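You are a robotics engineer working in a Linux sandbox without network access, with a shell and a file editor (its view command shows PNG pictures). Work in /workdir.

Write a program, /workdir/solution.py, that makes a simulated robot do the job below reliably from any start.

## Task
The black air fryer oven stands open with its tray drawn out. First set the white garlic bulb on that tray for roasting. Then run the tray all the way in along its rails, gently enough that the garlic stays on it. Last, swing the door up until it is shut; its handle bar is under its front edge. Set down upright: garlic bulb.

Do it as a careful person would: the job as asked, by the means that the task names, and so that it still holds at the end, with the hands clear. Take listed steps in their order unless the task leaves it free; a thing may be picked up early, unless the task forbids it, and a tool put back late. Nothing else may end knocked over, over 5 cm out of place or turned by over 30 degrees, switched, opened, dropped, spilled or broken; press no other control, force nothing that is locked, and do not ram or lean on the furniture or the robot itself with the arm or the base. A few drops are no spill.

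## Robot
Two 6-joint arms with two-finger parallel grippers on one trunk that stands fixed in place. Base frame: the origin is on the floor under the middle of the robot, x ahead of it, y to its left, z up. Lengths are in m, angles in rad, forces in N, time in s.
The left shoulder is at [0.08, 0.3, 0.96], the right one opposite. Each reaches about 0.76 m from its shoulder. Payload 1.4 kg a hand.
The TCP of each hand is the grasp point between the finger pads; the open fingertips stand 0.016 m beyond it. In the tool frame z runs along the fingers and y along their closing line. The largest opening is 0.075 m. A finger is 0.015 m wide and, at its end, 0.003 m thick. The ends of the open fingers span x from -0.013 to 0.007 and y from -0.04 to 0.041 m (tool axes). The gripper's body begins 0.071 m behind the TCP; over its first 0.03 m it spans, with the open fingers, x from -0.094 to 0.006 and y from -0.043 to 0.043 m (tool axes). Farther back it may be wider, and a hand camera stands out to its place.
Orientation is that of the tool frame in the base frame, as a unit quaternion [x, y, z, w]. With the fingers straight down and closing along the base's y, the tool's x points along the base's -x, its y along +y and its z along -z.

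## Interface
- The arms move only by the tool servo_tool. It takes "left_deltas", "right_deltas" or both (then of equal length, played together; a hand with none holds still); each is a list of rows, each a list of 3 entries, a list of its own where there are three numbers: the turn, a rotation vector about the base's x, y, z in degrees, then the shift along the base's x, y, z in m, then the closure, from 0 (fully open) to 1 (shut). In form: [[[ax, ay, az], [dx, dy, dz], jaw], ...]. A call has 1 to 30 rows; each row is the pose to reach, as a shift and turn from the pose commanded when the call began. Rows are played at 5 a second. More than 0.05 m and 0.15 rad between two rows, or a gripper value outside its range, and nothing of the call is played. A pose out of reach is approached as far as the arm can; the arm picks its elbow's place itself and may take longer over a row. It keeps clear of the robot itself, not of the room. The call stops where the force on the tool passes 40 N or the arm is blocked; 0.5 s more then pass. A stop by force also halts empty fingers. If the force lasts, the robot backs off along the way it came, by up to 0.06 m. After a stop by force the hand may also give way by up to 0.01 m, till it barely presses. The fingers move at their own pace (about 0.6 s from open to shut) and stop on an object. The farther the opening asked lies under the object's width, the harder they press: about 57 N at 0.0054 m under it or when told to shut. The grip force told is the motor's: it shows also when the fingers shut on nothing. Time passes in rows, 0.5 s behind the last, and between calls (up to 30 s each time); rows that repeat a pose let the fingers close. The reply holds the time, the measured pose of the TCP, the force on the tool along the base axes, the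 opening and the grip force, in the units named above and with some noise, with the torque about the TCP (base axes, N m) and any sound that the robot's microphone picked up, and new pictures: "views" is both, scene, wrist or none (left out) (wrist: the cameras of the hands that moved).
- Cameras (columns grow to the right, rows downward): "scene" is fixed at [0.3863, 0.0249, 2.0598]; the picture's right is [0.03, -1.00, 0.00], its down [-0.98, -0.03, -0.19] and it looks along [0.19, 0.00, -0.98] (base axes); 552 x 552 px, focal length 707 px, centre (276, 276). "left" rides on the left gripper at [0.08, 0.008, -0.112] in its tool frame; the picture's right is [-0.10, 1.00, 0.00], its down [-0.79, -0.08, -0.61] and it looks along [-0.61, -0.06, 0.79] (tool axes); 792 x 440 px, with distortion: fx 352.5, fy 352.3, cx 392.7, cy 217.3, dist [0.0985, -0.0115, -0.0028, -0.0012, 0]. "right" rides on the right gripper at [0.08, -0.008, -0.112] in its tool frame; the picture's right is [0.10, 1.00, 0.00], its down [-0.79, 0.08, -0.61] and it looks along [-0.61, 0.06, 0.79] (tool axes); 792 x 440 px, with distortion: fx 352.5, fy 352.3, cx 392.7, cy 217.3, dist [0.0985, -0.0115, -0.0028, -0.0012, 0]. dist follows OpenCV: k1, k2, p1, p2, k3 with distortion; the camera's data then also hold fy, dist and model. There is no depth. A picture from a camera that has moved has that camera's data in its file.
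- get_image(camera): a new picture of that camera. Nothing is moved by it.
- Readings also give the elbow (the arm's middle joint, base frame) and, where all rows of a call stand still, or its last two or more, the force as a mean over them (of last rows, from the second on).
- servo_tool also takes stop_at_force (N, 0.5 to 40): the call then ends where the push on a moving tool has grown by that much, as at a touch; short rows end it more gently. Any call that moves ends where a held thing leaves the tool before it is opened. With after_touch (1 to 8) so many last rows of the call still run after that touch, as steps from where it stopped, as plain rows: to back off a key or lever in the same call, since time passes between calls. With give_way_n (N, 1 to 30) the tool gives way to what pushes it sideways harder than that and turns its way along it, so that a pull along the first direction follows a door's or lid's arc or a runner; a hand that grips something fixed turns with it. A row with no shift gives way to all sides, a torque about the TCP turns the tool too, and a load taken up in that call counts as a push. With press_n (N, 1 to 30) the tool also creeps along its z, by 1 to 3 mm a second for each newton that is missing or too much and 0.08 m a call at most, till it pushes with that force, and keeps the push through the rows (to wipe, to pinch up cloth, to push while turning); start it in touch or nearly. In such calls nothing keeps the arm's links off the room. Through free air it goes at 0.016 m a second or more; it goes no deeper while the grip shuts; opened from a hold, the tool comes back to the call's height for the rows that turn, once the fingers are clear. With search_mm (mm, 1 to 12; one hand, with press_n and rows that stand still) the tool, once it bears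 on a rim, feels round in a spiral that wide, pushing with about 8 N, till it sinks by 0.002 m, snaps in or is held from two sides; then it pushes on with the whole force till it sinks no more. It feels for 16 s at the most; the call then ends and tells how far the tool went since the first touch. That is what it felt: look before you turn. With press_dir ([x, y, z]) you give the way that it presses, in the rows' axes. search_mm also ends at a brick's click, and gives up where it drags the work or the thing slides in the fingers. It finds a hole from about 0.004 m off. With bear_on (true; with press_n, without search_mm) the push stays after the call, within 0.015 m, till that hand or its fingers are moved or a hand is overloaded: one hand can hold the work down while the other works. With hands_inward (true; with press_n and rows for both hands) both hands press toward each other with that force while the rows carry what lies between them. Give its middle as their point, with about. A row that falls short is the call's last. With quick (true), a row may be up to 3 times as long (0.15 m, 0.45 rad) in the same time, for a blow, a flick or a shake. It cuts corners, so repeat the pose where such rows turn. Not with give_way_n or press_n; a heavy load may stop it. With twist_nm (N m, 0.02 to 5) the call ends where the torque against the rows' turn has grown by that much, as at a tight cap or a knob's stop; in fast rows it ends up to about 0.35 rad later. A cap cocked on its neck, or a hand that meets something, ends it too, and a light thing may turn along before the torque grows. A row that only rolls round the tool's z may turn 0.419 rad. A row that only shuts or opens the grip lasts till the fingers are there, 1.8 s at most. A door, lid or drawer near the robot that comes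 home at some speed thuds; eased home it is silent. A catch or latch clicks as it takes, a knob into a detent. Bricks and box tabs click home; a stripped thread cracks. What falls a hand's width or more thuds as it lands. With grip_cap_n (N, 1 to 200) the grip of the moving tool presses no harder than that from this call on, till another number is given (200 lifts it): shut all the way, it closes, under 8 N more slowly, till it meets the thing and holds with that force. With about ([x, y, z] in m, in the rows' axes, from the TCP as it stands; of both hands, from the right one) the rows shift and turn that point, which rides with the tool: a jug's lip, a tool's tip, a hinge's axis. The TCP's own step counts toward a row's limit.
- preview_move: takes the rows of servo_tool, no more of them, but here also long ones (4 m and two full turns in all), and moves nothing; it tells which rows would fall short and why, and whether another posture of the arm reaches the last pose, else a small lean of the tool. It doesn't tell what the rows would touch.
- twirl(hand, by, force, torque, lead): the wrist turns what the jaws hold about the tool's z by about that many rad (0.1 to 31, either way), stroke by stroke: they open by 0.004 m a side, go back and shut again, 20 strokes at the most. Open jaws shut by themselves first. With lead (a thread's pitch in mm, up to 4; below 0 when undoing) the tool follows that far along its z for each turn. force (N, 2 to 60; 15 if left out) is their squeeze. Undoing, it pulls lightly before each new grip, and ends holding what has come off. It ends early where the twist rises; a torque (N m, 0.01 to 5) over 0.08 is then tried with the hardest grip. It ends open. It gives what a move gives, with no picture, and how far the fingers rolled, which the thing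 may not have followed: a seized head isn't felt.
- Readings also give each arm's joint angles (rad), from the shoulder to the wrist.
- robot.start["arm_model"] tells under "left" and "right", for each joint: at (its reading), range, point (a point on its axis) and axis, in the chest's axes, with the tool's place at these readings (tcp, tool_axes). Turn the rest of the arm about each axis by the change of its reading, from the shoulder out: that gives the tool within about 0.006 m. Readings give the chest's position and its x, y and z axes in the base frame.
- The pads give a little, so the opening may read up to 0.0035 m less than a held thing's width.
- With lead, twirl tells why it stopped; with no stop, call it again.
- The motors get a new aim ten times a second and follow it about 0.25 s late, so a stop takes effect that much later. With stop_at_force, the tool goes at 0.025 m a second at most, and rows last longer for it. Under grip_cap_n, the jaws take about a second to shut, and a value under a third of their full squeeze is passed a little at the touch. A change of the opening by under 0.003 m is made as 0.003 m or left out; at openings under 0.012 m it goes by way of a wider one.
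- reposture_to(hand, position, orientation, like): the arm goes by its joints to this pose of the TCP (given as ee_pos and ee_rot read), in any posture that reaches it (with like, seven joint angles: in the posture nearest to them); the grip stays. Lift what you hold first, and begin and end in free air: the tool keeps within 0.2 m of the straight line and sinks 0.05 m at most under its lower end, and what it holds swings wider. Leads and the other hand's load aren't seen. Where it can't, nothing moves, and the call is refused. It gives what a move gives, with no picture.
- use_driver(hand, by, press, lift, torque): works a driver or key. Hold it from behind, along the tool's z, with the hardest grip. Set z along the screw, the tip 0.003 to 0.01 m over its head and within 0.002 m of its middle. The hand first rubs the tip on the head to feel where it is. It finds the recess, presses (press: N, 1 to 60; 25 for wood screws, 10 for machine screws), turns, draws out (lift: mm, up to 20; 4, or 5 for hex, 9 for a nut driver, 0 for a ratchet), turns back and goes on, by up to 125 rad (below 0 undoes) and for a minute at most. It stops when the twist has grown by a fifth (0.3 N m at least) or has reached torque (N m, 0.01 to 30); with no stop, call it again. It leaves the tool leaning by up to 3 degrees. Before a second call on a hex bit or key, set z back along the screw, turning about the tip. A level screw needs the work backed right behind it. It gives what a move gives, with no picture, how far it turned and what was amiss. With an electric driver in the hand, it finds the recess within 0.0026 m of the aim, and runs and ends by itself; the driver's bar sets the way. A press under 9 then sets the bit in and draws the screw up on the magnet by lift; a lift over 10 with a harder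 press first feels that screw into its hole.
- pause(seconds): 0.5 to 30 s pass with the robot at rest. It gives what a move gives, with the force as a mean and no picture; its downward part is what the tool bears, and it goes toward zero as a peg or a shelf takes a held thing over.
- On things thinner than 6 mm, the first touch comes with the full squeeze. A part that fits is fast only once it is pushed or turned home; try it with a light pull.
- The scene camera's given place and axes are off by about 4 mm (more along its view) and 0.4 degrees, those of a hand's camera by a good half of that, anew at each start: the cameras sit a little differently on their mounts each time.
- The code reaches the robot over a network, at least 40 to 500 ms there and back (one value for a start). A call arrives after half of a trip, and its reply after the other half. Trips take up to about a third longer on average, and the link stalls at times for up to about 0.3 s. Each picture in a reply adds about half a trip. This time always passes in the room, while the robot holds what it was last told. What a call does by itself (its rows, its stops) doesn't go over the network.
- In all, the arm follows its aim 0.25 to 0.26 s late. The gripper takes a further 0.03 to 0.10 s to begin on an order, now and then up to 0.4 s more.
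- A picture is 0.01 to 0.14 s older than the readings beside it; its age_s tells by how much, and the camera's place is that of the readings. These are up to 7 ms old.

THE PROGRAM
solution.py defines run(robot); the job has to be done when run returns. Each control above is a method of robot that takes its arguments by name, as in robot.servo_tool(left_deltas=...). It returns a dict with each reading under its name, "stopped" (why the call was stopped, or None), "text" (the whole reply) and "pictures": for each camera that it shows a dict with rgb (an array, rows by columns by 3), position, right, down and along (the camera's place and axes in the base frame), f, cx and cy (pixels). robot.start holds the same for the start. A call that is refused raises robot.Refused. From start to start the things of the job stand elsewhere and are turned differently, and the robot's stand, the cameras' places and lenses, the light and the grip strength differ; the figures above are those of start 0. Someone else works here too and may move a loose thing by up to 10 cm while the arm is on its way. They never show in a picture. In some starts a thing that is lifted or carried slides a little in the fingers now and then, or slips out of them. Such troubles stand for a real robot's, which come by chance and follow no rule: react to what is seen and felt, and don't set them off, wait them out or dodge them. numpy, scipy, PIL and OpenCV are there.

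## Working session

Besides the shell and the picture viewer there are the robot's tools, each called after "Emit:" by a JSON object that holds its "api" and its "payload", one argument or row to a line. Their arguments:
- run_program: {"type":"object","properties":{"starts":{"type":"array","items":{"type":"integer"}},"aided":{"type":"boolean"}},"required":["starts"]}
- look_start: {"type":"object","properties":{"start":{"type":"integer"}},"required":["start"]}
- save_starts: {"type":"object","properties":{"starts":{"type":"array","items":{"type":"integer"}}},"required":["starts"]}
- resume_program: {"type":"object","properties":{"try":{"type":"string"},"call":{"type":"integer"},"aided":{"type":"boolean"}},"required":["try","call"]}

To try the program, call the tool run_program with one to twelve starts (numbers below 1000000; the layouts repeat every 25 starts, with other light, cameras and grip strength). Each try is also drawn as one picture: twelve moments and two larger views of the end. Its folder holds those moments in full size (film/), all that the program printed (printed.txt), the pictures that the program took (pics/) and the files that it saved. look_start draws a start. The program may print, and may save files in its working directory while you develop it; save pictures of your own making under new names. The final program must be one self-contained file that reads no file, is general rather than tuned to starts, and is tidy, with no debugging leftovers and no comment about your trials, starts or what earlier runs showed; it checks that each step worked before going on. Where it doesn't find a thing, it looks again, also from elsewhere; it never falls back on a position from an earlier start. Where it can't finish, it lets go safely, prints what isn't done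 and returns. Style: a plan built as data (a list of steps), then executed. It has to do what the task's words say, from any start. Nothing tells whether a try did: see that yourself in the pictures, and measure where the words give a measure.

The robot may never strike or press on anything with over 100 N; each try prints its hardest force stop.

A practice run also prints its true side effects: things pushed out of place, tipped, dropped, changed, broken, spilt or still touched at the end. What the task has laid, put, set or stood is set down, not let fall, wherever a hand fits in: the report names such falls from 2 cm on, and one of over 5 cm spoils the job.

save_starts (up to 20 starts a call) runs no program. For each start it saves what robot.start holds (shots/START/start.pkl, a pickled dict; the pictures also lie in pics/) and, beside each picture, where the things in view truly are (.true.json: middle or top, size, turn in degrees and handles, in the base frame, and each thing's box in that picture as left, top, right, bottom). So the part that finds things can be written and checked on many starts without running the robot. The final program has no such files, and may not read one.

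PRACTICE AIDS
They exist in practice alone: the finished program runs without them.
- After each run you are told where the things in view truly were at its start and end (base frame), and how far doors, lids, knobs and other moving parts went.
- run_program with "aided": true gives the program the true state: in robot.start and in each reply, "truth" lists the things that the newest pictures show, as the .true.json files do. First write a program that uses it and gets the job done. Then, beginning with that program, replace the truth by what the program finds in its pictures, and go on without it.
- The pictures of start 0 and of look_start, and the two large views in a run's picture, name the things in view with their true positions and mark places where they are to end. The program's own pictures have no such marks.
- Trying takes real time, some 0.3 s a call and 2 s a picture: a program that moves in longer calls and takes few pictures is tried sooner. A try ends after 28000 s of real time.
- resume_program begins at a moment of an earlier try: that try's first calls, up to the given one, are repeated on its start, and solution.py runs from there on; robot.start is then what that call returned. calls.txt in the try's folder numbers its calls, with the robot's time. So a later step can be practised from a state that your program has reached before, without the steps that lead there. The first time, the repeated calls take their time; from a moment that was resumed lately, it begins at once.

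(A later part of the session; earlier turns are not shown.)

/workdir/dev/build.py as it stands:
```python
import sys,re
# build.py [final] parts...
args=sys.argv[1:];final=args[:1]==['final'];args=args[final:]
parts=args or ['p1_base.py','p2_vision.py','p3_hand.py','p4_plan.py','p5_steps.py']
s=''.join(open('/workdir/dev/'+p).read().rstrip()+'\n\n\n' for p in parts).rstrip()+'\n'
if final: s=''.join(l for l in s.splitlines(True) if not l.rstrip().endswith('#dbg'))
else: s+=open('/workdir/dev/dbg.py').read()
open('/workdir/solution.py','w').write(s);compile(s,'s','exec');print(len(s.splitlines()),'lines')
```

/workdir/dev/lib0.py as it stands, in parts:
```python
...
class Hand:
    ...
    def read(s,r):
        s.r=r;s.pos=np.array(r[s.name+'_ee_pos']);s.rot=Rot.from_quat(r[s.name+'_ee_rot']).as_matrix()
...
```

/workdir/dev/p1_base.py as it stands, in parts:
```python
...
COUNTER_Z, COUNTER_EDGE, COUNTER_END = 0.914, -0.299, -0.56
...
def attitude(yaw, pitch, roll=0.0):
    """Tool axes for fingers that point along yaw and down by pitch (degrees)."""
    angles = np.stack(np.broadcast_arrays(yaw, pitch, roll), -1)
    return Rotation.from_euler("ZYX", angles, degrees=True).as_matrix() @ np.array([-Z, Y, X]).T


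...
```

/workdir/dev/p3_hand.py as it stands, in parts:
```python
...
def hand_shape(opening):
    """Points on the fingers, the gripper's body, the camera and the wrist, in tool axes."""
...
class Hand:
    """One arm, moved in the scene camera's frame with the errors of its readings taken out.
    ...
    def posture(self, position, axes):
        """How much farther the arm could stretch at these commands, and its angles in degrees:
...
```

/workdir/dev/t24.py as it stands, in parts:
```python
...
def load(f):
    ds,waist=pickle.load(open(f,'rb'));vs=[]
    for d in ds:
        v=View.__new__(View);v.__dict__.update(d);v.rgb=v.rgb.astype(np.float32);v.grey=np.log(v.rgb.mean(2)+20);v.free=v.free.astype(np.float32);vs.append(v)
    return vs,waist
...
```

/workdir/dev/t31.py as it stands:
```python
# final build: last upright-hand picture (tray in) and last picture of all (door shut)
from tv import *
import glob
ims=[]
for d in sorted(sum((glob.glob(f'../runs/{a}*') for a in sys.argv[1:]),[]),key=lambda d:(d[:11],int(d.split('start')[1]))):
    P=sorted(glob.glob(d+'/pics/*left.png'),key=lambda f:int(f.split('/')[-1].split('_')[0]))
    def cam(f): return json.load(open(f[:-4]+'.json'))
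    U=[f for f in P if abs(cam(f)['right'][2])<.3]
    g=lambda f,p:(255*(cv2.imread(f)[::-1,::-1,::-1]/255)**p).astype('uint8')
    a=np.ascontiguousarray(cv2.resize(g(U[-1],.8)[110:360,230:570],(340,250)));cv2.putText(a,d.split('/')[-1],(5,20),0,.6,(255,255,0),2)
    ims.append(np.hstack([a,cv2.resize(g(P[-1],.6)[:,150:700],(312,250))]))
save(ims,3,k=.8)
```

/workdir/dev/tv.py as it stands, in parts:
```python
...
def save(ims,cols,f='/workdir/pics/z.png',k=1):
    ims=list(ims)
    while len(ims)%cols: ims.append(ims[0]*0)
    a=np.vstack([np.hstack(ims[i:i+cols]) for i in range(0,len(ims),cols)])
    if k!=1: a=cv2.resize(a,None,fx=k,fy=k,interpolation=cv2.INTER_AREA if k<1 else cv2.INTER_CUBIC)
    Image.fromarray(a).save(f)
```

Emit:
{"api": "run_program", "payload": {
  "starts": [82,83,84,85,86,87,88,89,90,91,92,93]
}}

```text
start 82: the program ran to its end; ended at 214 s after 114 calls; force stops 0; side effects: none; picture: runs/038_start82/film.png
truly, at the start (base frame, m): garlic bulb middle [0.62, -0.114, 0.943], turned -53.0 degrees; air fryer oven tray top [0.745, 0.12, 0.993], turned -90.0 degrees; air fryer oven tray middle [0.745, 0.12, 0.993], slid to 0.17 (shut 0.0, open 0.17); air fryer oven door middle [0.642, 0.12, 0.948], turned to 81.8 degrees (shut 0.0, open 88.0); fruit tartlet middle [0.53, 0.35, 0.933]; hulled strawberry middle [0.66, -0.33, 0.932], turned -180.0 degrees; fruit tartlet middle [0.55, 0.45, 0.933]; snack tray middle [0.585, 0.38, 0.925], turned -176.0 degrees; fruit tartlet middle [0.6, 0.38, 0.933]; fruit tartlet middle [0.63, 0.301, 0.932]; can drawer middle [0.744, -0.16, 0.746], slid to 0.0 (shut 0.0, open 0.432)
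truly, at the end (base frame, m): air fryer oven tray middle [0.915, 0.12, 0.993], slid to 0.0 (shut 0.0, open 0.17); air fryer oven door middle [0.769, 0.12, 1.066], turned to 0.0 degrees (shut 0.0, open 88.0); fruit tartlet middle [0.53, 0.35, 0.933]; fruit tartlet middle [0.55, 0.45, 0.933]; snack tray middle [0.585, 0.38, 0.925], turned -176.0 degrees; fruit tartlet middle [0.6, 0.38, 0.933]; fruit tartlet middle [0.63, 0.3, 0.933]; hulled strawberry middle [0.66, -0.33, 0.932], turned -180.0 degrees
truly, parts that move: air fryer oven tray slides from 0 (shut) to 170 (open) mm: 170 at the start, -0 to 170 on the way, 0 at the end; air fryer oven door turns from 0 (shut) to 88 (open) degrees: 81.8 at the start, -0 to 81.9 on the way, 0 at the end; can drawer slides from 0 (shut) to 432 (open) mm: 0 at the start, 0 to 0 on the way, 0 at the end; air fryer oven dial turns from 0 (shut) to 270 (open) degrees: 0 at the start, 0 to 0 on the way, 0 at the end; utensil top drawer slides from 0 (shut) to 432 (open) mm: 0 at the start, 0 to 0 on the way, 0 at the end
Done.

start 83: the program ran to its end; ended at 224 s after 118 calls; force stops 0; side effects: none; picture: runs/038_start83/film.png
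truly, at the start (base frame, m): garlic bulb middle [0.654, -0.155, 0.943], turned 156.0 degrees; air fryer oven tray top [0.745, 0.17, 0.993], turned -90.0 degrees; air fryer oven tray middle [0.745, 0.17, 0.993], slid to 0.17 (shut 0.0, open 0.17); air fryer oven door middle [0.642, 0.17, 0.948], turned to 81.8 degrees (shut 0.0, open 88.0); hulled strawberry middle [0.512, -0.28, 0.932], turned -180.0 degrees; fruit tartlet middle [0.53, 0.4, 0.933]; snack tray middle [0.585, 0.43, 0.925], turned -176.0 degrees; fruit tartlet middle [0.6, 0.43, 0.933]; fruit tartlet middle [0.63, 0.351, 0.932]; can drawer middle [0.744, -0.11, 0.746], slid to 0.0 (shut 0.0, open 0.432)
truly, at the end (base frame, m): air fryer oven door middle [0.769, 0.17, 1.066], turned to 0.0 degrees (shut 0.0, open 88.0); hulled strawberry middle [0.512, -0.28, 0.932], turned -180.0 degrees; fruit tartlet middle [0.53, 0.4, 0.933]; snack tray middle [0.585, 0.43, 0.925], turned -176.0 degrees; fruit tartlet middle [0.63, 0.35, 0.933]; fruit tartlet middle [0.6, 0.43, 0.933]
truly, parts that move: air fryer oven tray slides from 0 (shut) to 170 (open) mm: 170 at the start, -0 to 170 on the way, 0 at the end; air fryer oven door turns from 0 (shut) to 88 (open) degrees: 81.8 at the start, -0 to 81.9 on the way, 0 at the end; can drawer slides from 0 (shut) to 432 (open) mm: 0 at the start, 0 to 0 on the way, 0 at the end; air fryer oven dial turns from 0 (shut) to 270 (open) degrees: 0 at the start, 0 to 0 on the way, 0 at the end; utensil top drawer slides from 0 (shut) to 432 (open) mm: 0 at the start, 0 to 0 on the way, 0 at the end
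Done.

start 84: the program ran to its end; ended at 340 s after 165 calls; force stops 0; side effects: none; picture: runs/038_start84/film.png
truly, at the start (base frame, m): garlic bulb middle [0.551, -0.259, 0.943], turned 28.0 degrees; air fryer oven tray top [0.745, 0.12, 0.993], turned -90.0 degrees; air fryer oven tray middle [0.745, 0.12, 0.993], slid to 0.17 (shut 0.0, open 0.17); air fryer oven door middle [0.642, 0.12, 0.948], turned to 81.8 degrees (shut 0.0, open 88.0); fruit tartlet middle [0.53, 0.35, 0.933]; hulled strawberry middle [0.663, -0.33, 0.932], turned -180.0 degrees; snack tray middle [0.585, 0.38, 0.925], turned -176.0 degrees; fruit tartlet middle [0.6, 0.38, 0.933]; fruit tartlet middle [0.63, 0.301, 0.932]; can drawer middle [0.744, -0.16, 0.746], slid to 0.0 (shut 0.0, open 0.432)
truly, at the end (base frame, m): air fryer oven door middle [0.769, 0.12, 1.066], turned to 0.0 degrees (shut 0.0, open 88.0); fruit tartlet middle [0.53, 0.35, 0.933]; snack tray middle [0.585, 0.38, 0.925], turned -176.0 degrees; fruit tartlet middle [0.6, 0.38, 0.933]; fruit tartlet middle [0.63, 0.3, 0.933]; hulled strawberry middle [0.663, -0.33, 0.932], turned -180.0 degrees
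truly, parts that move: air fryer oven tray slides from 0 (shut) to 170 (open) mm: 170 at the start, -0 to 170 on the way, 0 at the end; air fryer oven door turns from 0 (shut) to 88 (open) degrees: 81.8 at the start, -0 to 81.9 on the way, 0 at the end; can drawer slides from 0 (shut) to 432 (open) mm: 0 at the start, 0 to 0 on the way, 0 at the end; air fryer oven dial turns from 0 (shut) to 270 (open) degrees: 0 at the start, 0 to 0 on the way, 0 at the end; utensil top drawer slides from 0 (shut) to 432 (open) mm: 0 at the start, 0 to 0 on the way, 0 at the end
Trying to set the garlic upright on the tray: the garlic slipped from the fingers.
Trying to set the garlic upright on the tray: the garlic slipped from the fingers.
Done.

start 85: the program ran to its end; ended at 252 s after 135 calls; force stops 0; side effects: none; picture: runs/038_start85/film.png
truly, at the start (base frame, m): garlic bulb middle [0.649, -0.124, 0.943], turned -17.0 degrees; air fryer oven tray top [0.745, 0.17, 0.993], turned -90.0 degrees; air fryer oven tray middle [0.745, 0.17, 0.993], slid to 0.17 (shut 0.0, open 0.17); air fryer oven door middle [0.642, 0.17, 0.948], turned to 81.8 degrees (shut 0.0, open 88.0); fruit tartlet middle [0.53, 0.4, 0.933]; snack tray middle [0.585, 0.43, 0.925], turned -176.0 degrees; fruit tartlet middle [0.55, 0.5, 0.933]; hulled strawberry middle [0.718, -0.28, 0.932], turned -180.0 degrees; fruit tartlet middle [0.6, 0.43, 0.933]; fruit tartlet middle [0.63, 0.351, 0.932]; fruit tartlet middle [0.63, 0.51, 0.933]; can drawer middle [0.744, -0.11, 0.746], slid to 0.0 (shut 0.0, open 0.432)
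truly, at the end (base frame, m): air fryer oven door middle [0.769, 0.17, 1.066], turned to 0.0 degrees (shut 0.0, open 88.0); fruit tartlet middle [0.53, 0.4, 0.933]; snack tray middle [0.585, 0.43, 0.925], turned -176.0 degrees; fruit tartlet middle [0.63, 0.35, 0.933]; fruit tartlet middle [0.6, 0.43, 0.933]; fruit tartlet middle [0.55, 0.5, 0.933]; fruit tartlet middle [0.63, 0.51, 0.933]; hulled strawberry middle [0.718, -0.28, 0.932], turned -180.0 degrees
truly, parts that move: air fryer oven tray slides from 0 (shut) to 170 (open) mm: 170 at the start, -0 to 170 on the way, 0 at the end; air fryer oven door turns from 0 (shut) to 88 (open) degrees: 81.8 at the start, -0 to 81.9 on the way, 0 at the end; can drawer slides from 0 (shut) to 432 (open) mm: 0 at the start, 0 to 0 on the way, 0 at the end; air fryer oven dial turns from 0 (shut) to 270 (open) degrees: 0 at the start, 0 to 0 on the way, 0 at the end; utensil top drawer slides from 0 (shut) to 432 (open) mm: 0 at the start, 0 to 0 on the way, 0 at the end
Trying to set the garlic upright on the tray: the garlic is not where it was.
Done.

start 86: the program ran to its end; ended at 302 s after 133 calls; force stops 0; side effects: none; picture: runs/038_start86/film.png
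truly, at the start (base frame, m): garlic bulb middle [0.62, -0.141, 0.943], turned -139.0 degrees; air fryer oven tray top [0.695, 0.12, 0.993], turned -90.0 degrees; air fryer oven tray middle [0.695, 0.12, 0.993], slid to 0.17 (shut 0.0, open 0.17); air fryer oven door middle [0.592, 0.12, 0.948], turned to 81.8 degrees (shut 0.0, open 88.0); fruit tartlet middle [0.48, 0.35, 0.933]; hulled strawberry middle [0.511, -0.33, 0.932], turned -180.0 degrees; snack tray middle [0.535, 0.38, 0.925], turned -176.0 degrees; fruit tartlet middle [0.5, 0.45, 0.933]; fruit tartlet middle [0.55, 0.38, 0.933]; fruit tartlet middle [0.58, 0.301, 0.932]; fruit tartlet middle [0.58, 0.46, 0.933]; utensil top drawer middle [0.694, 0.377, 0.743], slid to 0.0 (shut 0.0, open 0.432); can drawer middle [0.694, -0.16, 0.746], slid to 0.0 (shut 0.0, open 0.432)
truly, at the end (base frame, m): air fryer oven door middle [0.719, 0.12, 1.066], turned to 0.0 degrees (shut 0.0, open 88.0); fruit tartlet middle [0.48, 0.35, 0.933]; hulled strawberry middle [0.511, -0.33, 0.932], turned -180.0 degrees; snack tray middle [0.535, 0.38, 0.925], turned -176.0 degrees; fruit tartlet middle [0.55, 0.38, 0.933]; fruit tartlet middle [0.5, 0.45, 0.933]; fruit tartlet middle [0.58, 0.3, 0.933]; fruit tartlet middle [0.58, 0.46, 0.933]; air fryer oven dial middle [0.719, 0.21, 1.245], turned to 0.0 degrees (shut 0.0, open 270.0)
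truly, parts that move: air fryer oven tray slides from 0 (shut) to 170 (open) mm: 170 at the start, -0 to 170 on the way, 0 at the end; air fryer oven door turns from 0 (shut) to 88 (open) degrees: 81.8 at the start, -0 to 81.9 on the way, 0 at the end; utensil top drawer slides from 0 (shut) to 432 (open) mm: 0 at the start, 0 to 0 on the way, 0 at the end; can drawer slides from 0 (shut) to 432 (open) mm: 0 at the start, 0 to 0 on the way, 0 at the end; air fryer oven dial turns from 0 (shut) to 270 (open) degrees: 0 at the start, 0 to 0 on the way, 0 at the end
Trying to set the garlic upright on the tray: the garlic is not where it was.
Done.

start 87: the program ran to its end; ended at 297 s after 151 calls; force stops 0; side effects: none; picture: runs/038_start87/film.png
truly, at the start (base frame, m): garlic bulb middle [0.659, -0.124, 0.943], turned 3.0 degrees; air fryer oven tray top [0.745, 0.17, 0.993], turned -90.0 degrees; air fryer oven tray middle [0.745, 0.17, 0.993], slid to 0.17 (shut 0.0, open 0.17); air fryer oven door middle [0.642, 0.17, 0.948], turned to 81.8 degrees (shut 0.0, open 88.0); hulled strawberry middle [0.567, -0.28, 0.932], turned -180.0 degrees; fruit tartlet middle [0.53, 0.4, 0.933]; snack tray middle [0.585, 0.43, 0.925], turned -176.0 degrees; fruit tartlet middle [0.55, 0.5, 0.933]; fruit tartlet middle [0.6, 0.43, 0.933]; fruit tartlet middle [0.63, 0.351, 0.932]; fruit tartlet middle [0.63, 0.51, 0.933]; can drawer middle [0.744, -0.11, 0.746], slid to 0.0 (shut 0.0, open 0.432)
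truly, at the end (base frame, m): air fryer oven door middle [0.769, 0.17, 1.066], turned to 0.0 degrees (shut 0.0, open 88.0); fruit tartlet middle [0.53, 0.4, 0.933]; hulled strawberry middle [0.567, -0.28, 0.932], turned -180.0 degrees; snack tray middle [0.585, 0.43, 0.925], turned -176.0 degrees; fruit tartlet middle [0.63, 0.35, 0.933]; fruit tartlet middle [0.6, 0.43, 0.933]; fruit tartlet middle [0.55, 0.5, 0.933]; fruit tartlet middle [0.63, 0.51, 0.933]
truly, parts that move: air fryer oven tray slides from 0 (shut) to 170 (open) mm: 170 at the start, -0 to 170 on the way, 0.2 at the end; air fryer oven door turns from 0 (shut) to 88 (open) degrees: 81.8 at the start, -0 to 81.9 on the way, 0 at the end; can drawer slides from 0 (shut) to 432 (open) mm: 0 at the start, 0 to 0 on the way, 0 at the end; air fryer oven dial turns from 0 (shut) to 270 (open) degrees: 0 at the start, 0 to 0 on the way, 0 at the end; utensil top drawer slides from 0 (shut) to 432 (open) mm: 0 at the start, 0 to 0 on the way, 0 at the end
Trying to set the garlic upright on the tray: the garlic is not where it was.
Trying to set the garlic upright on the tray: the fingers missed the garlic.
Done.

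start 88: the program ran to its end; ended at 183 s after 91 calls; force stops 0; side effects: none; picture: runs/038_start88/film.png
truly, at the start (base frame, m): garlic bulb middle [0.528, -0.202, 0.943], turned 167.0 degrees; air fryer oven tray top [0.695, 0.02, 0.993], turned -90.0 degrees; air fryer oven tray middle [0.695, 0.02, 0.993], slid to 0.17 (shut 0.0, open 0.17); air fryer oven door middle [0.592, 0.02, 0.948], turned to 81.8 degrees (shut 0.0, open 88.0); fruit tartlet middle [0.48, 0.25, 0.933]; fruit tartlet middle [0.5, 0.35, 0.933]; snack tray middle [0.535, 0.28, 0.925], turned -176.0 degrees; hulled strawberry middle [0.496, -0.43, 0.932], turned -180.0 degrees; fruit tartlet middle [0.55, 0.28, 0.933]; fruit tartlet middle [0.58, 0.36, 0.933]; fruit tartlet middle [0.58, 0.201, 0.932]; can drawer middle [0.694, -0.26, 0.746], slid to 0.0 (shut 0.0, open 0.432); utensil top drawer middle [0.694, 0.277, 0.743], slid to 0.0 (shut 0.0, open 0.432)
truly, at the end (base frame, m): air fryer oven door middle [0.719, 0.02, 1.066], turned to 0.0 degrees (shut 0.0, open 88.0); fruit tartlet middle [0.48, 0.25, 0.933]; fruit tartlet middle [0.5, 0.35, 0.933]; snack tray middle [0.535, 0.28, 0.925], turned -176.0 degrees; hulled strawberry middle [0.496, -0.43, 0.932], turned -180.0 degrees; fruit tartlet middle [0.55, 0.28, 0.933]; fruit tartlet middle [0.58, 0.2, 0.933]; fruit tartlet middle [0.58, 0.36, 0.933]
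truly, parts that move: air fryer oven tray slides from 0 (shut) to 170 (open) mm: 170 at the start, -0 to 170 on the way, 0 at the end; air fryer oven door turns from 0 (shut) to 88 (open) degrees: 81.8 at the start, -0 to 81.9 on the way, 0 at the end; can drawer slides from 0 (shut) to 432 (open) mm: 0 at the start, 0 to 0 on the way, 0 at the end; utensil top drawer slides from 0 (shut) to 432 (open) mm: 0 at the start, 0 to 0 on the way, 0 at the end; air fryer oven dial turns from 0 (shut) to 270 (open) degrees: 0 at the start, 0 to 0 on the way, 0 at the end
Done.

start 89: the program ran to its end; ended at 241 s after 111 calls; force stops 0; side effects: none; picture: runs/038_start89/film.png
truly, at the start (base frame, m): garlic bulb middle [0.59, -0.261, 0.943], turned 4.0 degrees; air fryer oven tray top [0.745, 0.17, 0.993], turned -90.0 degrees; air fryer oven tray middle [0.745, 0.17, 0.993], slid to 0.17 (shut 0.0, open 0.17); air fryer oven door middle [0.642, 0.17, 0.948], turned to 81.8 degrees (shut 0.0, open 88.0); hulled strawberry middle [0.512, -0.28, 0.932], turned -180.0 degrees; fruit tartlet middle [0.53, 0.4, 0.933]; snack tray middle [0.585, 0.43, 0.925], turned -176.0 degrees; fruit tartlet middle [0.55, 0.5, 0.933]; fruit tartlet middle [0.6, 0.43, 0.933]; fruit tartlet middle [0.63, 0.351, 0.932]; fruit tartlet middle [0.63, 0.51, 0.933]; can drawer middle [0.744, -0.11, 0.746], slid to 0.0 (shut 0.0, open 0.432)
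truly, at the end (base frame, m): air fryer oven door middle [0.769, 0.17, 1.066], turned to 0.0 degrees (shut 0.0, open 88.0); hulled strawberry middle [0.512, -0.28, 0.932], turned -180.0 degrees; fruit tartlet middle [0.53, 0.4, 0.933]; snack tray middle [0.585, 0.43, 0.925], turned -176.0 degrees; fruit tartlet middle [0.63, 0.35, 0.933]; fruit tartlet middle [0.6, 0.43, 0.933]; fruit tartlet middle [0.55, 0.5, 0.933]; fruit tartlet middle [0.63, 0.51, 0.933]
truly, parts that move: air fryer oven tray slides from 0 (shut) to 170 (open) mm: 170 at the start, -0 to 170 on the way, 0 at the end; air fryer oven door turns from 0 (shut) to 88 (open) degrees: 81.8 at the start, -0 to 81.9 on the way, 0 at the end; can drawer slides from 0 (shut) to 432 (open) mm: 0 at the start, 0 to 0 on the way, 0 at the end; air fryer oven dial turns from 0 (shut) to 270 (open) degrees: 0 at the start, 0 to 0 on the way, 0 at the end; utensil top drawer slides from 0 (shut) to 432 (open) mm: 0 at the start, 0 to 0 on the way, 0 at the end
Done.

start 90: the program ran to its end; ended at 275 s after 132 calls; force stops 0; side effects: none; picture: runs/038_start90/film.png
truly, at the start (base frame, m): garlic bulb middle [0.565, -0.219, 0.943], turned -179.0 degrees; air fryer oven tray top [0.745, 0.17, 0.993], turned -90.0 degrees; air fryer oven tray middle [0.745, 0.17, 0.993], slid to 0.17 (shut 0.0, open 0.17); air fryer oven door middle [0.642, 0.17, 0.948], turned to 81.8 degrees (shut 0.0, open 88.0); hulled strawberry middle [0.625, -0.331, 0.932], turned -180.0 degrees; fruit tartlet middle [0.53, 0.4, 0.933]; snack tray middle [0.585, 0.43, 0.925], turned -176.0 degrees; fruit tartlet middle [0.55, 0.5, 0.933]; fruit tartlet middle [0.6, 0.43, 0.933]; fruit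 tartlet middle [0.63, 0.351, 0.932]; fruit tartlet middle [0.63, 0.51, 0.933]; can drawer middle [0.744, -0.11, 0.746], slid to 0.0 (shut 0.0, open 0.432)
truly, at the end (base frame, m): air fryer oven door middle [0.769, 0.17, 1.066], turned to 0.0 degrees (shut 0.0, open 88.0); fruit tartlet middle [0.53, 0.4, 0.933]; snack tray middle [0.585, 0.43, 0.925], turned -176.0 degrees; hulled strawberry middle [0.625, -0.331, 0.932], turned -180.0 degrees; fruit tartlet middle [0.63, 0.35, 0.933]; fruit tartlet middle [0.6, 0.43, 0.933]; fruit tartlet middle [0.55, 0.5, 0.933]; fruit tartlet middle [0.63, 0.51, 0.933]
truly, parts that move: air fryer oven tray slides from 0 (shut) to 170 (open) mm: 170 at the start, -0 to 170 on the way, 0 at the end; air fryer oven door turns from 0 (shut) to 88 (open) degrees: 81.8 at the start, -0 to 81.9 on the way, 0 at the end; can drawer slides from 0 (shut) to 432 (open) mm: 0 at the start, 0 to 0 on the way, 0 at the end; air fryer oven dial turns from 0 (shut) to 270 (open) degrees: 0 at the start, 0 to 0 on the way, 0 at the end; utensil top drawer slides from 0 (shut) to 432 (open) mm: 0 at the start, 0 to 0 on the way, 0 at the end
Trying to set the garlic upright on the tray: the garlic is not where it was.
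Done.

start 91: the program ran to its end; ended at 216 s after 118 calls; force stops 0; side effects: none; picture: runs/038_start91/film.png
truly, at the start (base frame, m): garlic bulb middle [0.631, -0.217, 0.943], turned -24.0 degrees; air fryer oven tray top [0.695, 0.12, 0.993], turned -90.0 degrees; air fryer oven tray middle [0.695, 0.12, 0.993], slid to 0.17 (shut 0.0, open 0.17); air fryer oven door middle [0.592, 0.12, 0.948], turned to 81.8 degrees (shut 0.0, open 88.0); fruit tartlet middle [0.48, 0.35, 0.933]; hulled strawberry middle [0.487, -0.33, 0.932], turned -180.0 degrees; snack tray middle [0.535, 0.38, 0.925], turned -176.0 degrees; fruit tartlet middle [0.5, 0.45, 0.933]; fruit tartlet middle [0.55, 0.38, 0.933]; fruit tartlet middle [0.58, 0.301, 0.932]; fruit tartlet middle [0.58, 0.46, 0.933]; utensil top drawer middle [0.694, 0.377, 0.743], slid to 0.0 (shut 0.0, open 0.432); can drawer middle [0.694, -0.16, 0.746], slid to 0.0 (shut 0.0, open 0.432)
truly, at the end (base frame, m): air fryer oven door middle [0.719, 0.12, 1.066], turned to 0.0 degrees (shut 0.0, open 88.0); hulled strawberry middle [0.487, -0.33, 0.932], turned -180.0 degrees; fruit tartlet middle [0.48, 0.35, 0.933]; snack tray middle [0.535, 0.38, 0.925], turned -176.0 degrees; fruit tartlet middle [0.55, 0.38, 0.933]; fruit tartlet middle [0.5, 0.45, 0.933]; fruit tartlet middle [0.58, 0.3, 0.933]; fruit tartlet middle [0.58, 0.46, 0.933]; air fryer oven dial middle [0.719, 0.21, 1.245], turned to 0.0 degrees (shut 0.0, open 270.0)
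truly, parts that move: air fryer oven tray slides from 0 (shut) to 170 (open) mm: 170 at the start, 0 to 170 on the way, 0 at the end; air fryer oven door turns from 0 (shut) to 88 (open) degrees: 81.8 at the start, -0 to 81.9 on the way, 0 at the end; utensil top drawer slides from 0 (shut) to 432 (open) mm: 0 at the start, 0 to 0 on the way, 0 at the end; can drawer slides from 0 (shut) to 432 (open) mm: 0 at the start, 0 to 0 on the way, 0 at the end; air fryer oven dial turns from 0 (shut) to 270 (open) degrees: 0 at the start, 0 to 0 on the way, 0 at the end
Done.

start 92: the program ran to its end; ended at 313 s after 159 calls; force stops 0; side effects: none; picture: runs/038_start92/film.png
truly, at the start (base frame, m): garlic bulb middle [0.626, -0.231, 0.943], turned 22.0 degrees; air fryer oven tray top [0.745, 0.12, 0.993], turned -90.0 degrees; air fryer oven tray middle [0.745, 0.12, 0.993], slid to 0.17 (shut 0.0, open 0.17); air fryer oven door middle [0.642, 0.12, 0.948], turned to 81.8 degrees (shut 0.0, open 88.0); fruit tartlet middle [0.53, 0.35, 0.933]; fruit tartlet middle [0.55, 0.45, 0.933]; snack tray middle [0.585, 0.38, 0.925], turned -176.0 degrees; fruit tartlet middle [0.6, 0.38, 0.933]; fruit tartlet middle [0.63, 0.301, 0.932]; hulled strawberry middle [0.737, -0.33, 0.932], turned -180.0 degrees; fruit tartlet middle [0.63, 0.46, 0.933]; can drawer middle [0.744, -0.16, 0.746], slid to 0.0 (shut 0.0, open 0.432)
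truly, at the end (base frame, m): air fryer oven door middle [0.769, 0.12, 1.066], turned to 0.0 degrees (shut 0.0, open 88.0); fruit tartlet middle [0.53, 0.35, 0.933]; snack tray middle [0.585, 0.38, 0.925], turned -176.0 degrees; fruit tartlet middle [0.55, 0.45, 0.933]; fruit tartlet middle [0.6, 0.38, 0.933]; fruit tartlet middle [0.63, 0.3, 0.933]; fruit tartlet middle [0.63, 0.46, 0.933]; hulled strawberry middle [0.737, -0.33, 0.932], turned -180.0 degrees
truly, parts that move: air fryer oven tray slides from 0 (shut) to 170 (open) mm: 170 at the start, -0 to 170 on the way, 0 at the end; air fryer oven door turns from 0 (shut) to 88 (open) degrees: 81.8 at the start, -0 to 81.9 on the way, 0 at the end; can drawer slides from 0 (shut) to 432 (open) mm: 0 at the start, 0 to 0 on the way, 0 at the end; air fryer oven dial turns from 0 (shut) to 270 (open) degrees: 0 at the start, 0 to 0 on the way, 0 at the end; utensil top drawer slides from 0 (shut) to 432 (open) mm: 0 at the start, 0 to 0 on the way, 0 at the end
Trying to set the garlic upright on the tray: the garlic is not where it was.
Done.

start 93: the program ran to its end; ended at 577 s after 219 calls; force stops 0; side effects: none; picture: runs/038_start93/film.png
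truly, at the start (base frame, m): garlic bulb middle [0.705, -0.26, 0.943], turned -83.0 degrees; air fryer oven tray top [0.745, 0.17, 0.993], turned -90.0 degrees; air fryer oven tray middle [0.745, 0.17, 0.993], slid to 0.17 (shut 0.0, open 0.17); air fryer oven door middle [0.642, 0.17, 0.948], turned to 81.8 degrees (shut 0.0, open 88.0); hulled strawberry middle [0.625, -0.349, 0.932], turned -180.0 degrees; fruit tartlet middle [0.53, 0.4, 0.933]; snack tray middle [0.585, 0.43, 0.925], turned -176.0 degrees; fruit tartlet middle [0.55, 0.5, 0.933]; fruit tartlet middle [0.6, 0.43, 0.933]; fruit tartlet middle [0.63, 0.351, 0.932]; fruit tartlet middle [0.63, 0.51, 0.933]; can drawer middle [0.744, -0.11, 0.746], slid to 0.0 (shut 0.0, open 0.432)
truly, at the end (base frame, m): garlic bulb middle [0.811, -0.26, 0.943], turned -87.0 degrees; air fryer oven tray top [0.745, 0.17, 0.993], turned -90.0 degrees; air fryer oven tray middle [0.745, 0.17, 0.993], slid to 0.17 (shut 0.0, open 0.17); air fryer oven door middle [0.642, 0.17, 0.948], turned to 81.8 degrees (shut 0.0, open 88.0); fruit tartlet middle [0.53, 0.4, 0.933]; hulled strawberry middle [0.625, -0.349, 0.932], turned -180.0 degrees; snack tray middle [0.585, 0.43, 0.925], turned -176.0 degrees; fruit tartlet middle [0.63, 0.351, 0.932]; fruit tartlet middle [0.6, 0.43, 0.933]; fruit tartlet middle [0.55, 0.5, 0.933]; fruit tartlet middle [0.63, 0.51, 0.933]
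truly, parts that move: air fryer oven tray slides from 0 (shut) to 170 (open) mm: 170 at the start, 170 to 170 on the way, 170 at the end; air fryer oven door turns from 0 (shut) to 88 (open) degrees: 81.8 at the start, 81.8 to 81.8 on the way, 81.8 at the end; can drawer slides from 0 (shut) to 432 (open) mm: 0 at the start, 0 to 0 on the way, 0 at the end
Trying to set the garlic upright on the tray: the garlic is not where it was.
Trying to set the garlic upright on the tray: the fingers missed the garlic.
Trying to set the garlic upright on the tray: the garlic is out of reach.
Trying to set the garlic upright on the tray: the garlic is out of reach.
Trying to set the garlic upright on the tray: the garlic is out of reach.
Trying to set the garlic upright on the tray: the garlic is out of reach.
Trying to set the garlic upright on the tray: the garlic is out of reach.
Trying to set the garlic upright on the tray: the garlic is out of reach.
Trying to set the garlic upright on the tray: the garlic is out of reach.
Trying to set the garlic upright on the tray: the garlic is out of reach.
Trying to set the garlic upright on the tray: the garlic is out of reach.
Trying to set the garlic upright on the tray: the garlic is out of reach.
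Trying to set the garlic upright on the tray: the garlic is out of reach.
Trying to set the garlic upright on the tray: the garlic is out of reach.
Trying to set the garlic upright on the tray: the garlic is out of reach.
Trying to set the garlic upright on the tray: the garlic is out of reach.
Trying to set the garlic upright on the tray: the garlic is out of reach.
Trying to set the garlic upright on the tray: the garlic is out of reach.
Trying to set the garlic upright on the tray: the garlic is out of reach.
Trying to set the garlic upright on the tray: the garlic is out of reach.
Trying to set the garlic upright on the tray: the garlic is out of reach.
Trying to set the garlic upright on the tray: the garlic is out of reach.
Trying to set the garlic upright on the tray: the garlic is out of reach.
Trying to set the garlic upright on the tray: the garlic is out of reach.
Not done: set the garlic upright on the tray; run the tray all the way in; swing the door shut
```

```bash
cd /workdir/dev; python3 t31.py 038; ls ../runs/038_start93/pics/*.png | head -30 | xargs -n1 basename | tr '\n' ' '
```

```text
000_left.png 000_right.png 000_scene.png 004_scene.png 007_right.png 008_right.png 011_scene.png 013_right.png 014_right.png 017_right.png 018_right.png 022_right.png 023_right.png 026_right.png 027_right.png 030_right.png 031_right.png 034_right.png 035_right.png 039_right.png 040_right.png 054_scene.png 056_right.png 057_right.png 060_right.png 061_right.png 065_right.png 066_right.png 069_scene.png 071_right.png 
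```

View /workdir/pics/z.png

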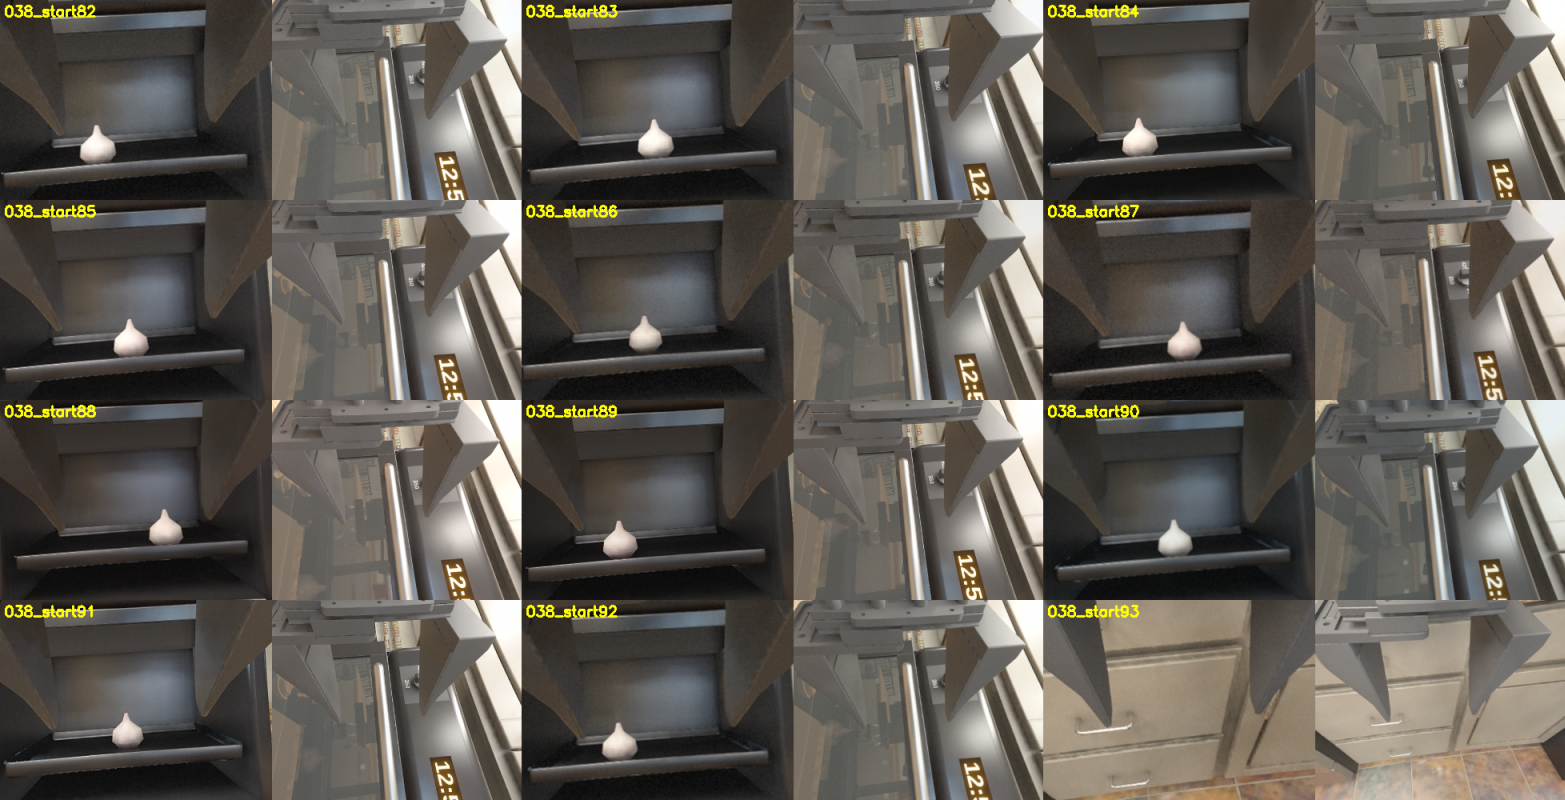

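```bash
cd /workdir/dev; cp ../solution.py final_v1.py; python3 build.py; ls ../runs/038_start87/pics/*scene.png | xargs -n1 basename | tr '\n' ' '
```

```text
1430 lines
000_scene.png 004_scene.png 011_scene.png 040_scene.png 081_scene.png 111_scene.png 
```

Emit:
{"api": "resume_program", "payload": {
  "try": "038_start93",
  "call": 10,
  "aided": true
}}

```text
start 93: the program ran to its end; ended at 722 s after 274 calls; force stops 0; side effects: none; picture: runs/039_start93/film.png
truly, at the start (base frame, m): garlic bulb middle [0.705, -0.26, 0.943], turned -83.0 degrees; air fryer oven tray top [0.745, 0.17, 0.993], turned -90.0 degrees; air fryer oven tray middle [0.745, 0.17, 0.993], slid to 0.17 (shut 0.0, open 0.17); air fryer oven door middle [0.642, 0.17, 0.948], turned to 81.8 degrees (shut 0.0, open 88.0); hulled strawberry middle [0.625, -0.349, 0.932], turned -180.0 degrees; fruit tartlet middle [0.53, 0.4, 0.933]; snack tray middle [0.585, 0.43, 0.925], turned -176.0 degrees; fruit tartlet middle [0.55, 0.5, 0.933]; fruit tartlet middle [0.6, 0.43, 0.933]; fruit tartlet middle [0.63, 0.351, 0.932]; fruit tartlet middle [0.63, 0.51, 0.933]; can drawer middle [0.744, -0.11, 0.746], slid to 0.0 (shut 0.0, open 0.432)
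truly, at the end (base frame, m): garlic bulb middle [0.81, -0.255, 0.943], turned -97.0 degrees; air fryer oven tray top [0.745, 0.17, 0.993], turned -90.0 degrees; air fryer oven tray middle [0.745, 0.17, 0.993], slid to 0.17 (shut 0.0, open 0.17); air fryer oven door middle [0.642, 0.17, 0.948], turned to 81.8 degrees (shut 0.0, open 88.0); fruit tartlet middle [0.53, 0.4, 0.933]; hulled strawberry middle [0.625, -0.349, 0.932], turned -180.0 degrees; snack tray middle [0.585, 0.43, 0.925], turned -176.0 degrees; fruit tartlet middle [0.63, 0.351, 0.932]; fruit tartlet middle [0.6, 0.43, 0.933]; fruit tartlet middle [0.55, 0.5, 0.933]; fruit tartlet middle [0.63, 0.51, 0.933]
truly, parts that move: air fryer oven tray slides from 0 (shut) to 170 (open) mm: 170 at the start, 170 to 170 on the way, 170 at the end; air fryer oven door turns from 0 (shut) to 88 (open) degrees: 81.8 at the start, 81.8 to 81.8 on the way, 81.8 at the end; can drawer slides from 0 (shut) to 432 (open) mm: 0 at the start, 0 to 0 on the way, 0 at the end
Trying to set the garlic upright on the tray: the fingers missed the garlic.
Trying to set the garlic upright on the tray: the fingers missed the garlic.
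Trying to set the garlic upright on the tray: no way to take the garlic was found.
Trying to set the garlic upright on the tray: no way to take the garlic was found.
Trying to set the garlic upright on the tray: the garlic is out of reach.
Trying to set the garlic upright on the tray: the garlic is out of reach.
Trying to set the garlic upright on the tray: the garlic is out of reach.
Trying to set the garlic upright on the tray: the garlic is out of reach.
Trying to set the garlic upright on the tray: the garlic is out of reach.
Trying to set the garlic upright on the tray: the garlic is out of reach.
Trying to set the garlic upright on the tray: the garlic is out of reach.
Trying to set the garlic upright on the tray: the garlic is out of reach.
Trying to set the garlic upright on the tray: the garlic is out of reach.
Trying to set the garlic upright on the tray: the garlic is out of reach.
Trying to set the garlic upright on the tray: the garlic is out of reach.
Trying to set the garlic upright on the tray: the garlic is out of reach.
Trying to set the garlic upright on the tray: the garlic is out of reach.
Trying to set the garlic upright on the tray: the garlic is out of reach.
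Trying to set the garlic upright on the tray: the garlic is out of reach.
Trying to set the garlic upright on the tray: the garlic is out of reach.
Trying to set the garlic upright on the tray: the garlic is out of reach.
Trying to set the garlic upright on the tray: the garlic is out of reach.
Trying to set the garlic upright on the tray: the garlic is out of reach.
Trying to set the garlic upright on the tray: the garlic is out of reach.
Not done: set the garlic upright on the tray; run the tray all the way in; swing the door shut
```

```bash
cd /workdir/dev; awk '/carry!/{f=1} f{print; n++} n>26{exit}' ../runs/039_start93/notes.txt | grep -v -E 'agree|state' | cut -c1-190; echo ...; grep -E 'survey|carry!|grasp|gripped|TROUBLE' ../runs/039_start93/notes.txt | head -14 | cut -c1-170; python3 - <<'E'
from tv import *
import glob
P=sorted(glob.glob('../runs/038_start93/pics/0[34]*_right.png'))
print(P)
ims=[(255*(cv2.imread(f)[::-1,::-1,::-1]/255)**.8).astype('uint8') for f in (P[-3],P[-1])]
save(ims,2,k=.8)
E
```

```text
[14] carry! right -0.006 -0.059 [ 2.1 20.   0. ] [29.  0. 21.] [ -11.  -431.4   22.1] [ 2.3 26.   0. ] 6.0
    c15 r t56.1 n5 d[ 38.9   3.1 -16.6] j0.00 -> [ 748.5 -261.8 1007.5] F[-9.1, -1.2, -1.1] w0.075 g0.0  
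    c16 r t56.9 n1 d[ 5.2 -0.4 -6.3] j0.00 -> [ 753.  -262.4  996.8] F[-7.0, -0.6, -0.6] w0.075 g0.2  
    c17 r t57.7 n1 d[0. 0. 0.] j0.00 -> [ 753.  -262.4  996.9] F[-6.0, -0.3, -0.7] w0.075 g0.1  
    c18 r t58.5 n1 d[0. 0. 0.] j0.00 -> [ 753.  -262.4  996.9] F[-7.1, -0.3, -1.2] w0.075 g0.0  
[18] pick right miss [ 0.8 -0.3 -0.1] 0.543 [ 2.3 20.4  0. ] [([0.804, -0.261, 0.943], 0)]
    c19 r t60.4 n5 d[ 29.2   0.4 -21.8] j0.00 -> [ 784.7 -261.6  981.5] F[-8.5, -0.7, -1.1] w0.075 g0.1  
    c20 r t61.4 n2 d[-1.9 -0.4 -5.4] j0.00 -> [ 783.8 -261.5  970.7] F[5.4, 0.7, 2.0] w0.075 g0.1  
    c21 r t62.4 n2 d[-0.2 -0.7  1. ] j0.00 -> [ 783.6 -261.2  970.5] F[15.1, 1.0, 0.9] w0.075 g0.1  
    c22 r t63.3 n2 d[-0.3 -1.   1.2] j0.00 -> [ 783.6 -262.   970. ] F[-1.3, -1.2, -1.0] w0.075 g0.1  
[22] grasp [23.  -0.1 32.7]
    c23 r t68.7 n1 d[-0. -0.  0.] j1.00 -> [ 782.1 -262.   974.7] F[-6.9, 0.3, -0.1] w0.0 g10.7  
[23] gripped [26.6 -0.  35.9] 0.0
    c24 r t70.1 n1 d[0. 0. 0.] j0.67 -> [ 782.1 -261.6  974.9] F[4.5, -0.3, 0.8] w0.025 g0.1  
    c25 r t71.0 n1 d[0. 0. 0.] j0.33 -> [ 782.4 -261.7  974.8] F[0.8, -0.4, 1.0] w0.0499 g0.1  
    c26 r t72.0 n1 d[0. 0. 0.] j0.00 -> [ 782.3 -262.1  974.4] F[1.3, -0.7, 0.2] w0.075 g0.1  
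    c27 r t74.3 n8 d[-59.2  -2.2  36. ] j0.00 -> [ 723.8 -263.8  996.9] F[13.0, 0.9, 1.8] w0.075 g0.0  
[27] TROUBLE the fingers missed the garlic
    c28 r t77.9 n15 d[-393.4  -13.3   17.9] j0.00 -> [ 332.1 -280.  1025.2] F[2.1, -1.1, 1.1] w0.075 g0.1  
    c29 r t78.6 n1 d[0. 0. 0.] j0.00 -> [ 332.1 -280.  1025.2] F[1.6, -1.0, 0.9] w0.075 g0.0  
[29] survey (array([775.2, 158.5, 914. ]), np.float64(-1.0)) [ 810.7 -270.4  935. ] 0.714 [([0.808, -0.259, 0.943], 0)]
[29] lag right [-2.1  0.9  4.8]
    c30 r t82.9 n16 d[341.   64.2 -35. ] j0.00 -> [ 670.  -216.   994.3] F[-14.9, -5.1, -5.6] w0.075 g0.0  
    c31 r t83.7 n1 d[0. 0. 0.] j0.00 -> [ 670.4 -215.9  994.8] F[-7.0, -3.2, -2.9] w0.075 g0.2  
    c32 r t84.5 n1 d[0. 0. 0.] j0.00 -> [ 670.4 -215.9  994.8] F[-7.1, -2.8, -3.5] w0.075 g0.1  
...
[2] survey (array([775.2, 158.5, 914. ]), np.float64(-1.0)) [ 806.6 -272.7  935. ] 0.667 [([0.804, -0.261, 0.943], 0)]
[14] carry! right -0.006 -0.059 [ 2.1 20.   0. ] [29.  0. 21.] [ -11.  -431.4   22.1] [ 2.3 26.   0. ] 6.0
[22] grasp [23.  -0.1 32.7]
[23] gripped [26.6 -0.  35.9] 0.0
[27] TROUBLE the fingers missed the garlic
[29] survey (array([775.2, 158.5, 914. ]), np.float64(-1.0)) [ 810.7 -270.4  935. ] 0.714 [([0.808, -0.259, 0.943], 0)]
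[47] carry! right -0.009 -0.07 [ 2.3 20.   0. ] [25.  0. 18.] [  -7.1 -428.7   22.1] [ 2.5 26.   0. ] 6.0
[55] grasp [23.6  0.  34. ]
[56] gripped [22.3  0.  34.5] 0.0
[60] TROUBLE the fingers missed the garlic
[62] survey (array([775.2, 158.5, 914. ]), np.float64(-1.0)) [ 812.5 -266.   935. ] 0.712 [([0.81, -0.255, 0.943], 0)]
[80] TROUBLE no way to take the garlic was found
[82] survey (array([775.2, 158.5, 914. ]), np.float64(-1.0)) [ 812.3 -265.8  935. ] 0.709 [([0.81, -0.255, 0.943], 0)]
[100] TROUBLE no way to take the garlic was found
['../runs/038_start93/pics/030_right.png', '../runs/038_start93/pics/031_right.png', '../runs/038_start93/pics/034_right.png', '../runs/038_start93/pics/035_right.png', '../runs/038_start93/pics/039_right.png', '../runs/038_start93/pics/040_right.png']
```

View /workdir/pics/z.png

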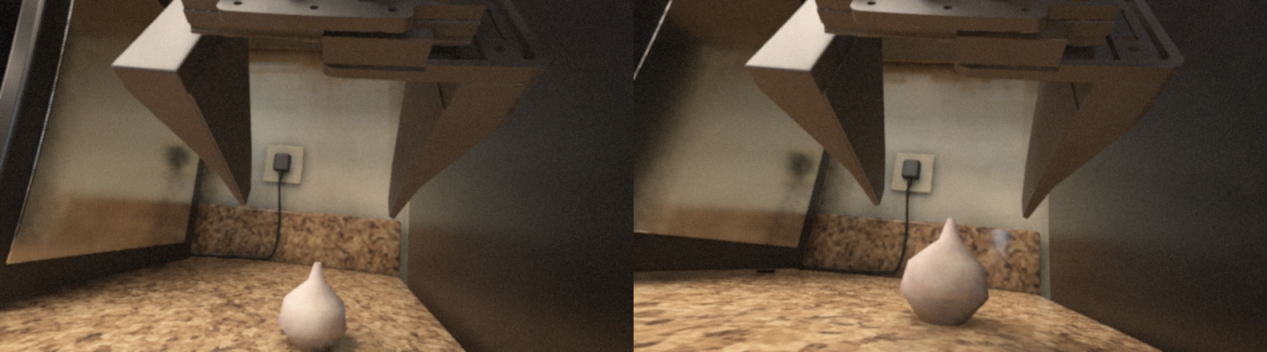

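```bash
cd /workdir/dev; cat > t32.py <<'E'
import pickle,sys,time
def note(*a): pass
exec(''.join(open('/workdir/dev/'+p).read()+'\n' for p in ['p1_base.py','p2_vision.py','p3_hand.py','p4_plan.py']))
np.set_printoptions(precision=4,suppress=True,linewidth=170)
L=pickle.load(open('../runs/039_start93/log.pkl','rb'))
class R: start=pickle.load(open('../runs/033_start70/log.pkl','rb'))[0][2]
r=Hand(R,'right');print(r.column,r.shoulder_out,r.length,np.array(R.start['arm_model']['right']['range']).round(2).tolist())
for i in (18,19,20,21,22,23,54,55,56):
    r.reply=L[i][2];p,a=r.reading;sp,an=r.posture(p,a)
    print(i,p,np.array(r.reply['right_joint angles']),'spare',round(sp*1000,1),an.round(1),'pitch',np.degrees(np.arcsin(-a[2,2])).round(1))
def far(z,pitch,roll,yaw=0,sp=0.004):
    xs=np.arange(.7,.9,.001);P=np.c_[xs,0*xs-.26,0*xs+COUNTER_Z+z];A=attitude(3+yaw,pitch,roll)
    s=r.posture(P-0.016*A[:,2],np.broadcast_to(A,(len(xs),3,3)))[0];x=xs[s>sp].max()
    low=(P[0]-0.016*A[:,2]+hand_shape(0.02)@A.T)[:,2].min()-COUNTER_Z
    return round(x,3),round(low*1000)
for roll in (0,30,45,60,90):
    print(roll,[(p,*map(float,far(0.05,p,roll))) for p in (5,10,15,20,25)])
E
python3 t32.py
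```

```text
[ 0.0599 -0.3     0.9598] 0.020000000000000004 0.5162039086877884 [[-2.58, 3.02], [-1.54, 2.06], [0.0, 0.0], [0.03, 3.05], [-1.54, 1.54], [0.03, 3.11], [-2.06, 2.06]]
18 [ 0.753  -0.2624  0.9969] [0.051 0.93  0.    0.864 0.129 1.559 0.017] spare 24.7 [ 2.9 -1.4 21.6  0.7  1. ] pitch 20.3
19 [ 0.7847 -0.2616  0.9815] [0.049 1.169 0.    0.492 0.237 1.56  0.019] spare 3.8 [ 2.8 -9.  27.7  0.5  1.1] pitch 18.8
20 [ 0.7838 -0.2615  0.9707] [0.051 1.176 0.    0.506 0.236 1.56  0.017] spare 4.3 [ 2.9 -7.8 27.6  0.5  1. ] pitch 19.9
21 [ 0.7836 -0.2612  0.9705] [0.051 1.164 0.    0.532 0.216 1.56  0.017] spare 5.0 [ 2.9 -7.1 26.8  0.6  1.1] pitch 19.7
22 [ 0.7836 -0.262   0.97  ] [0.049 1.166 0.    0.532 0.216 1.56  0.017] spare 5.0 [ 2.8 -7.1 26.8  0.7  1. ] pitch 19.8
23 [ 0.7821 -0.262   0.9747] [0.049 1.173 0.    0.494 0.258 1.559 0.017] spare 3.9 [ 2.8 -8.7 28.8  0.7  1. ] pitch 20.2
54 [ 0.7861 -0.2625  0.9703] [0.047 1.194 0.    0.476 0.239 1.56  0.016] spare 3.5 [ 2.8 -8.3 27.7  0.6  0.9] pitch 19.4
55 [ 0.7859 -0.2626  0.9705] [0.047 1.185 0.    0.496 0.227 1.559 0.016] spare 3.9 [ 2.8 -7.9 27.2  0.6  0.9] pitch 19.3
56 [ 0.7852 -0.2636  0.9696] [0.045 1.187 0.    0.494 0.234 1.552 0.019] spare 3.8 [ 2.5 -8.  27.6  1.2  1.1] pitch 19.7
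0 [(5, 0.837, -45.0), (10, 0.827, -33.0), (15, 0.814, -20.0), (20, 0.798, -7.0), (25, 0.781, 6.0)]
30 [(5, 0.838, -41.0), (10, 0.828, -29.0), (15, 0.816, -16.0), (20, 0.802, -3.0), (25, 0.785, 10.0)]
45 [(5, 0.839, -28.0), (10, 0.83, -16.0), (15, 0.819, -4.0), (20, 0.805, 9.0), (25, 0.789, 22.0)]
60 [(5, 0.84, -9.0), (10, 0.833, 2.0), (15, 0.823, 14.0), (20, 0.81, 26.0), (25, 0.795, 37.0)]
90 [(5, 0.843, 15.0), (10, 0.839, 23.0), (15, 0.831, 31.0), (20, 0.821, 37.0), (25, 0.808, 37.0)]
```

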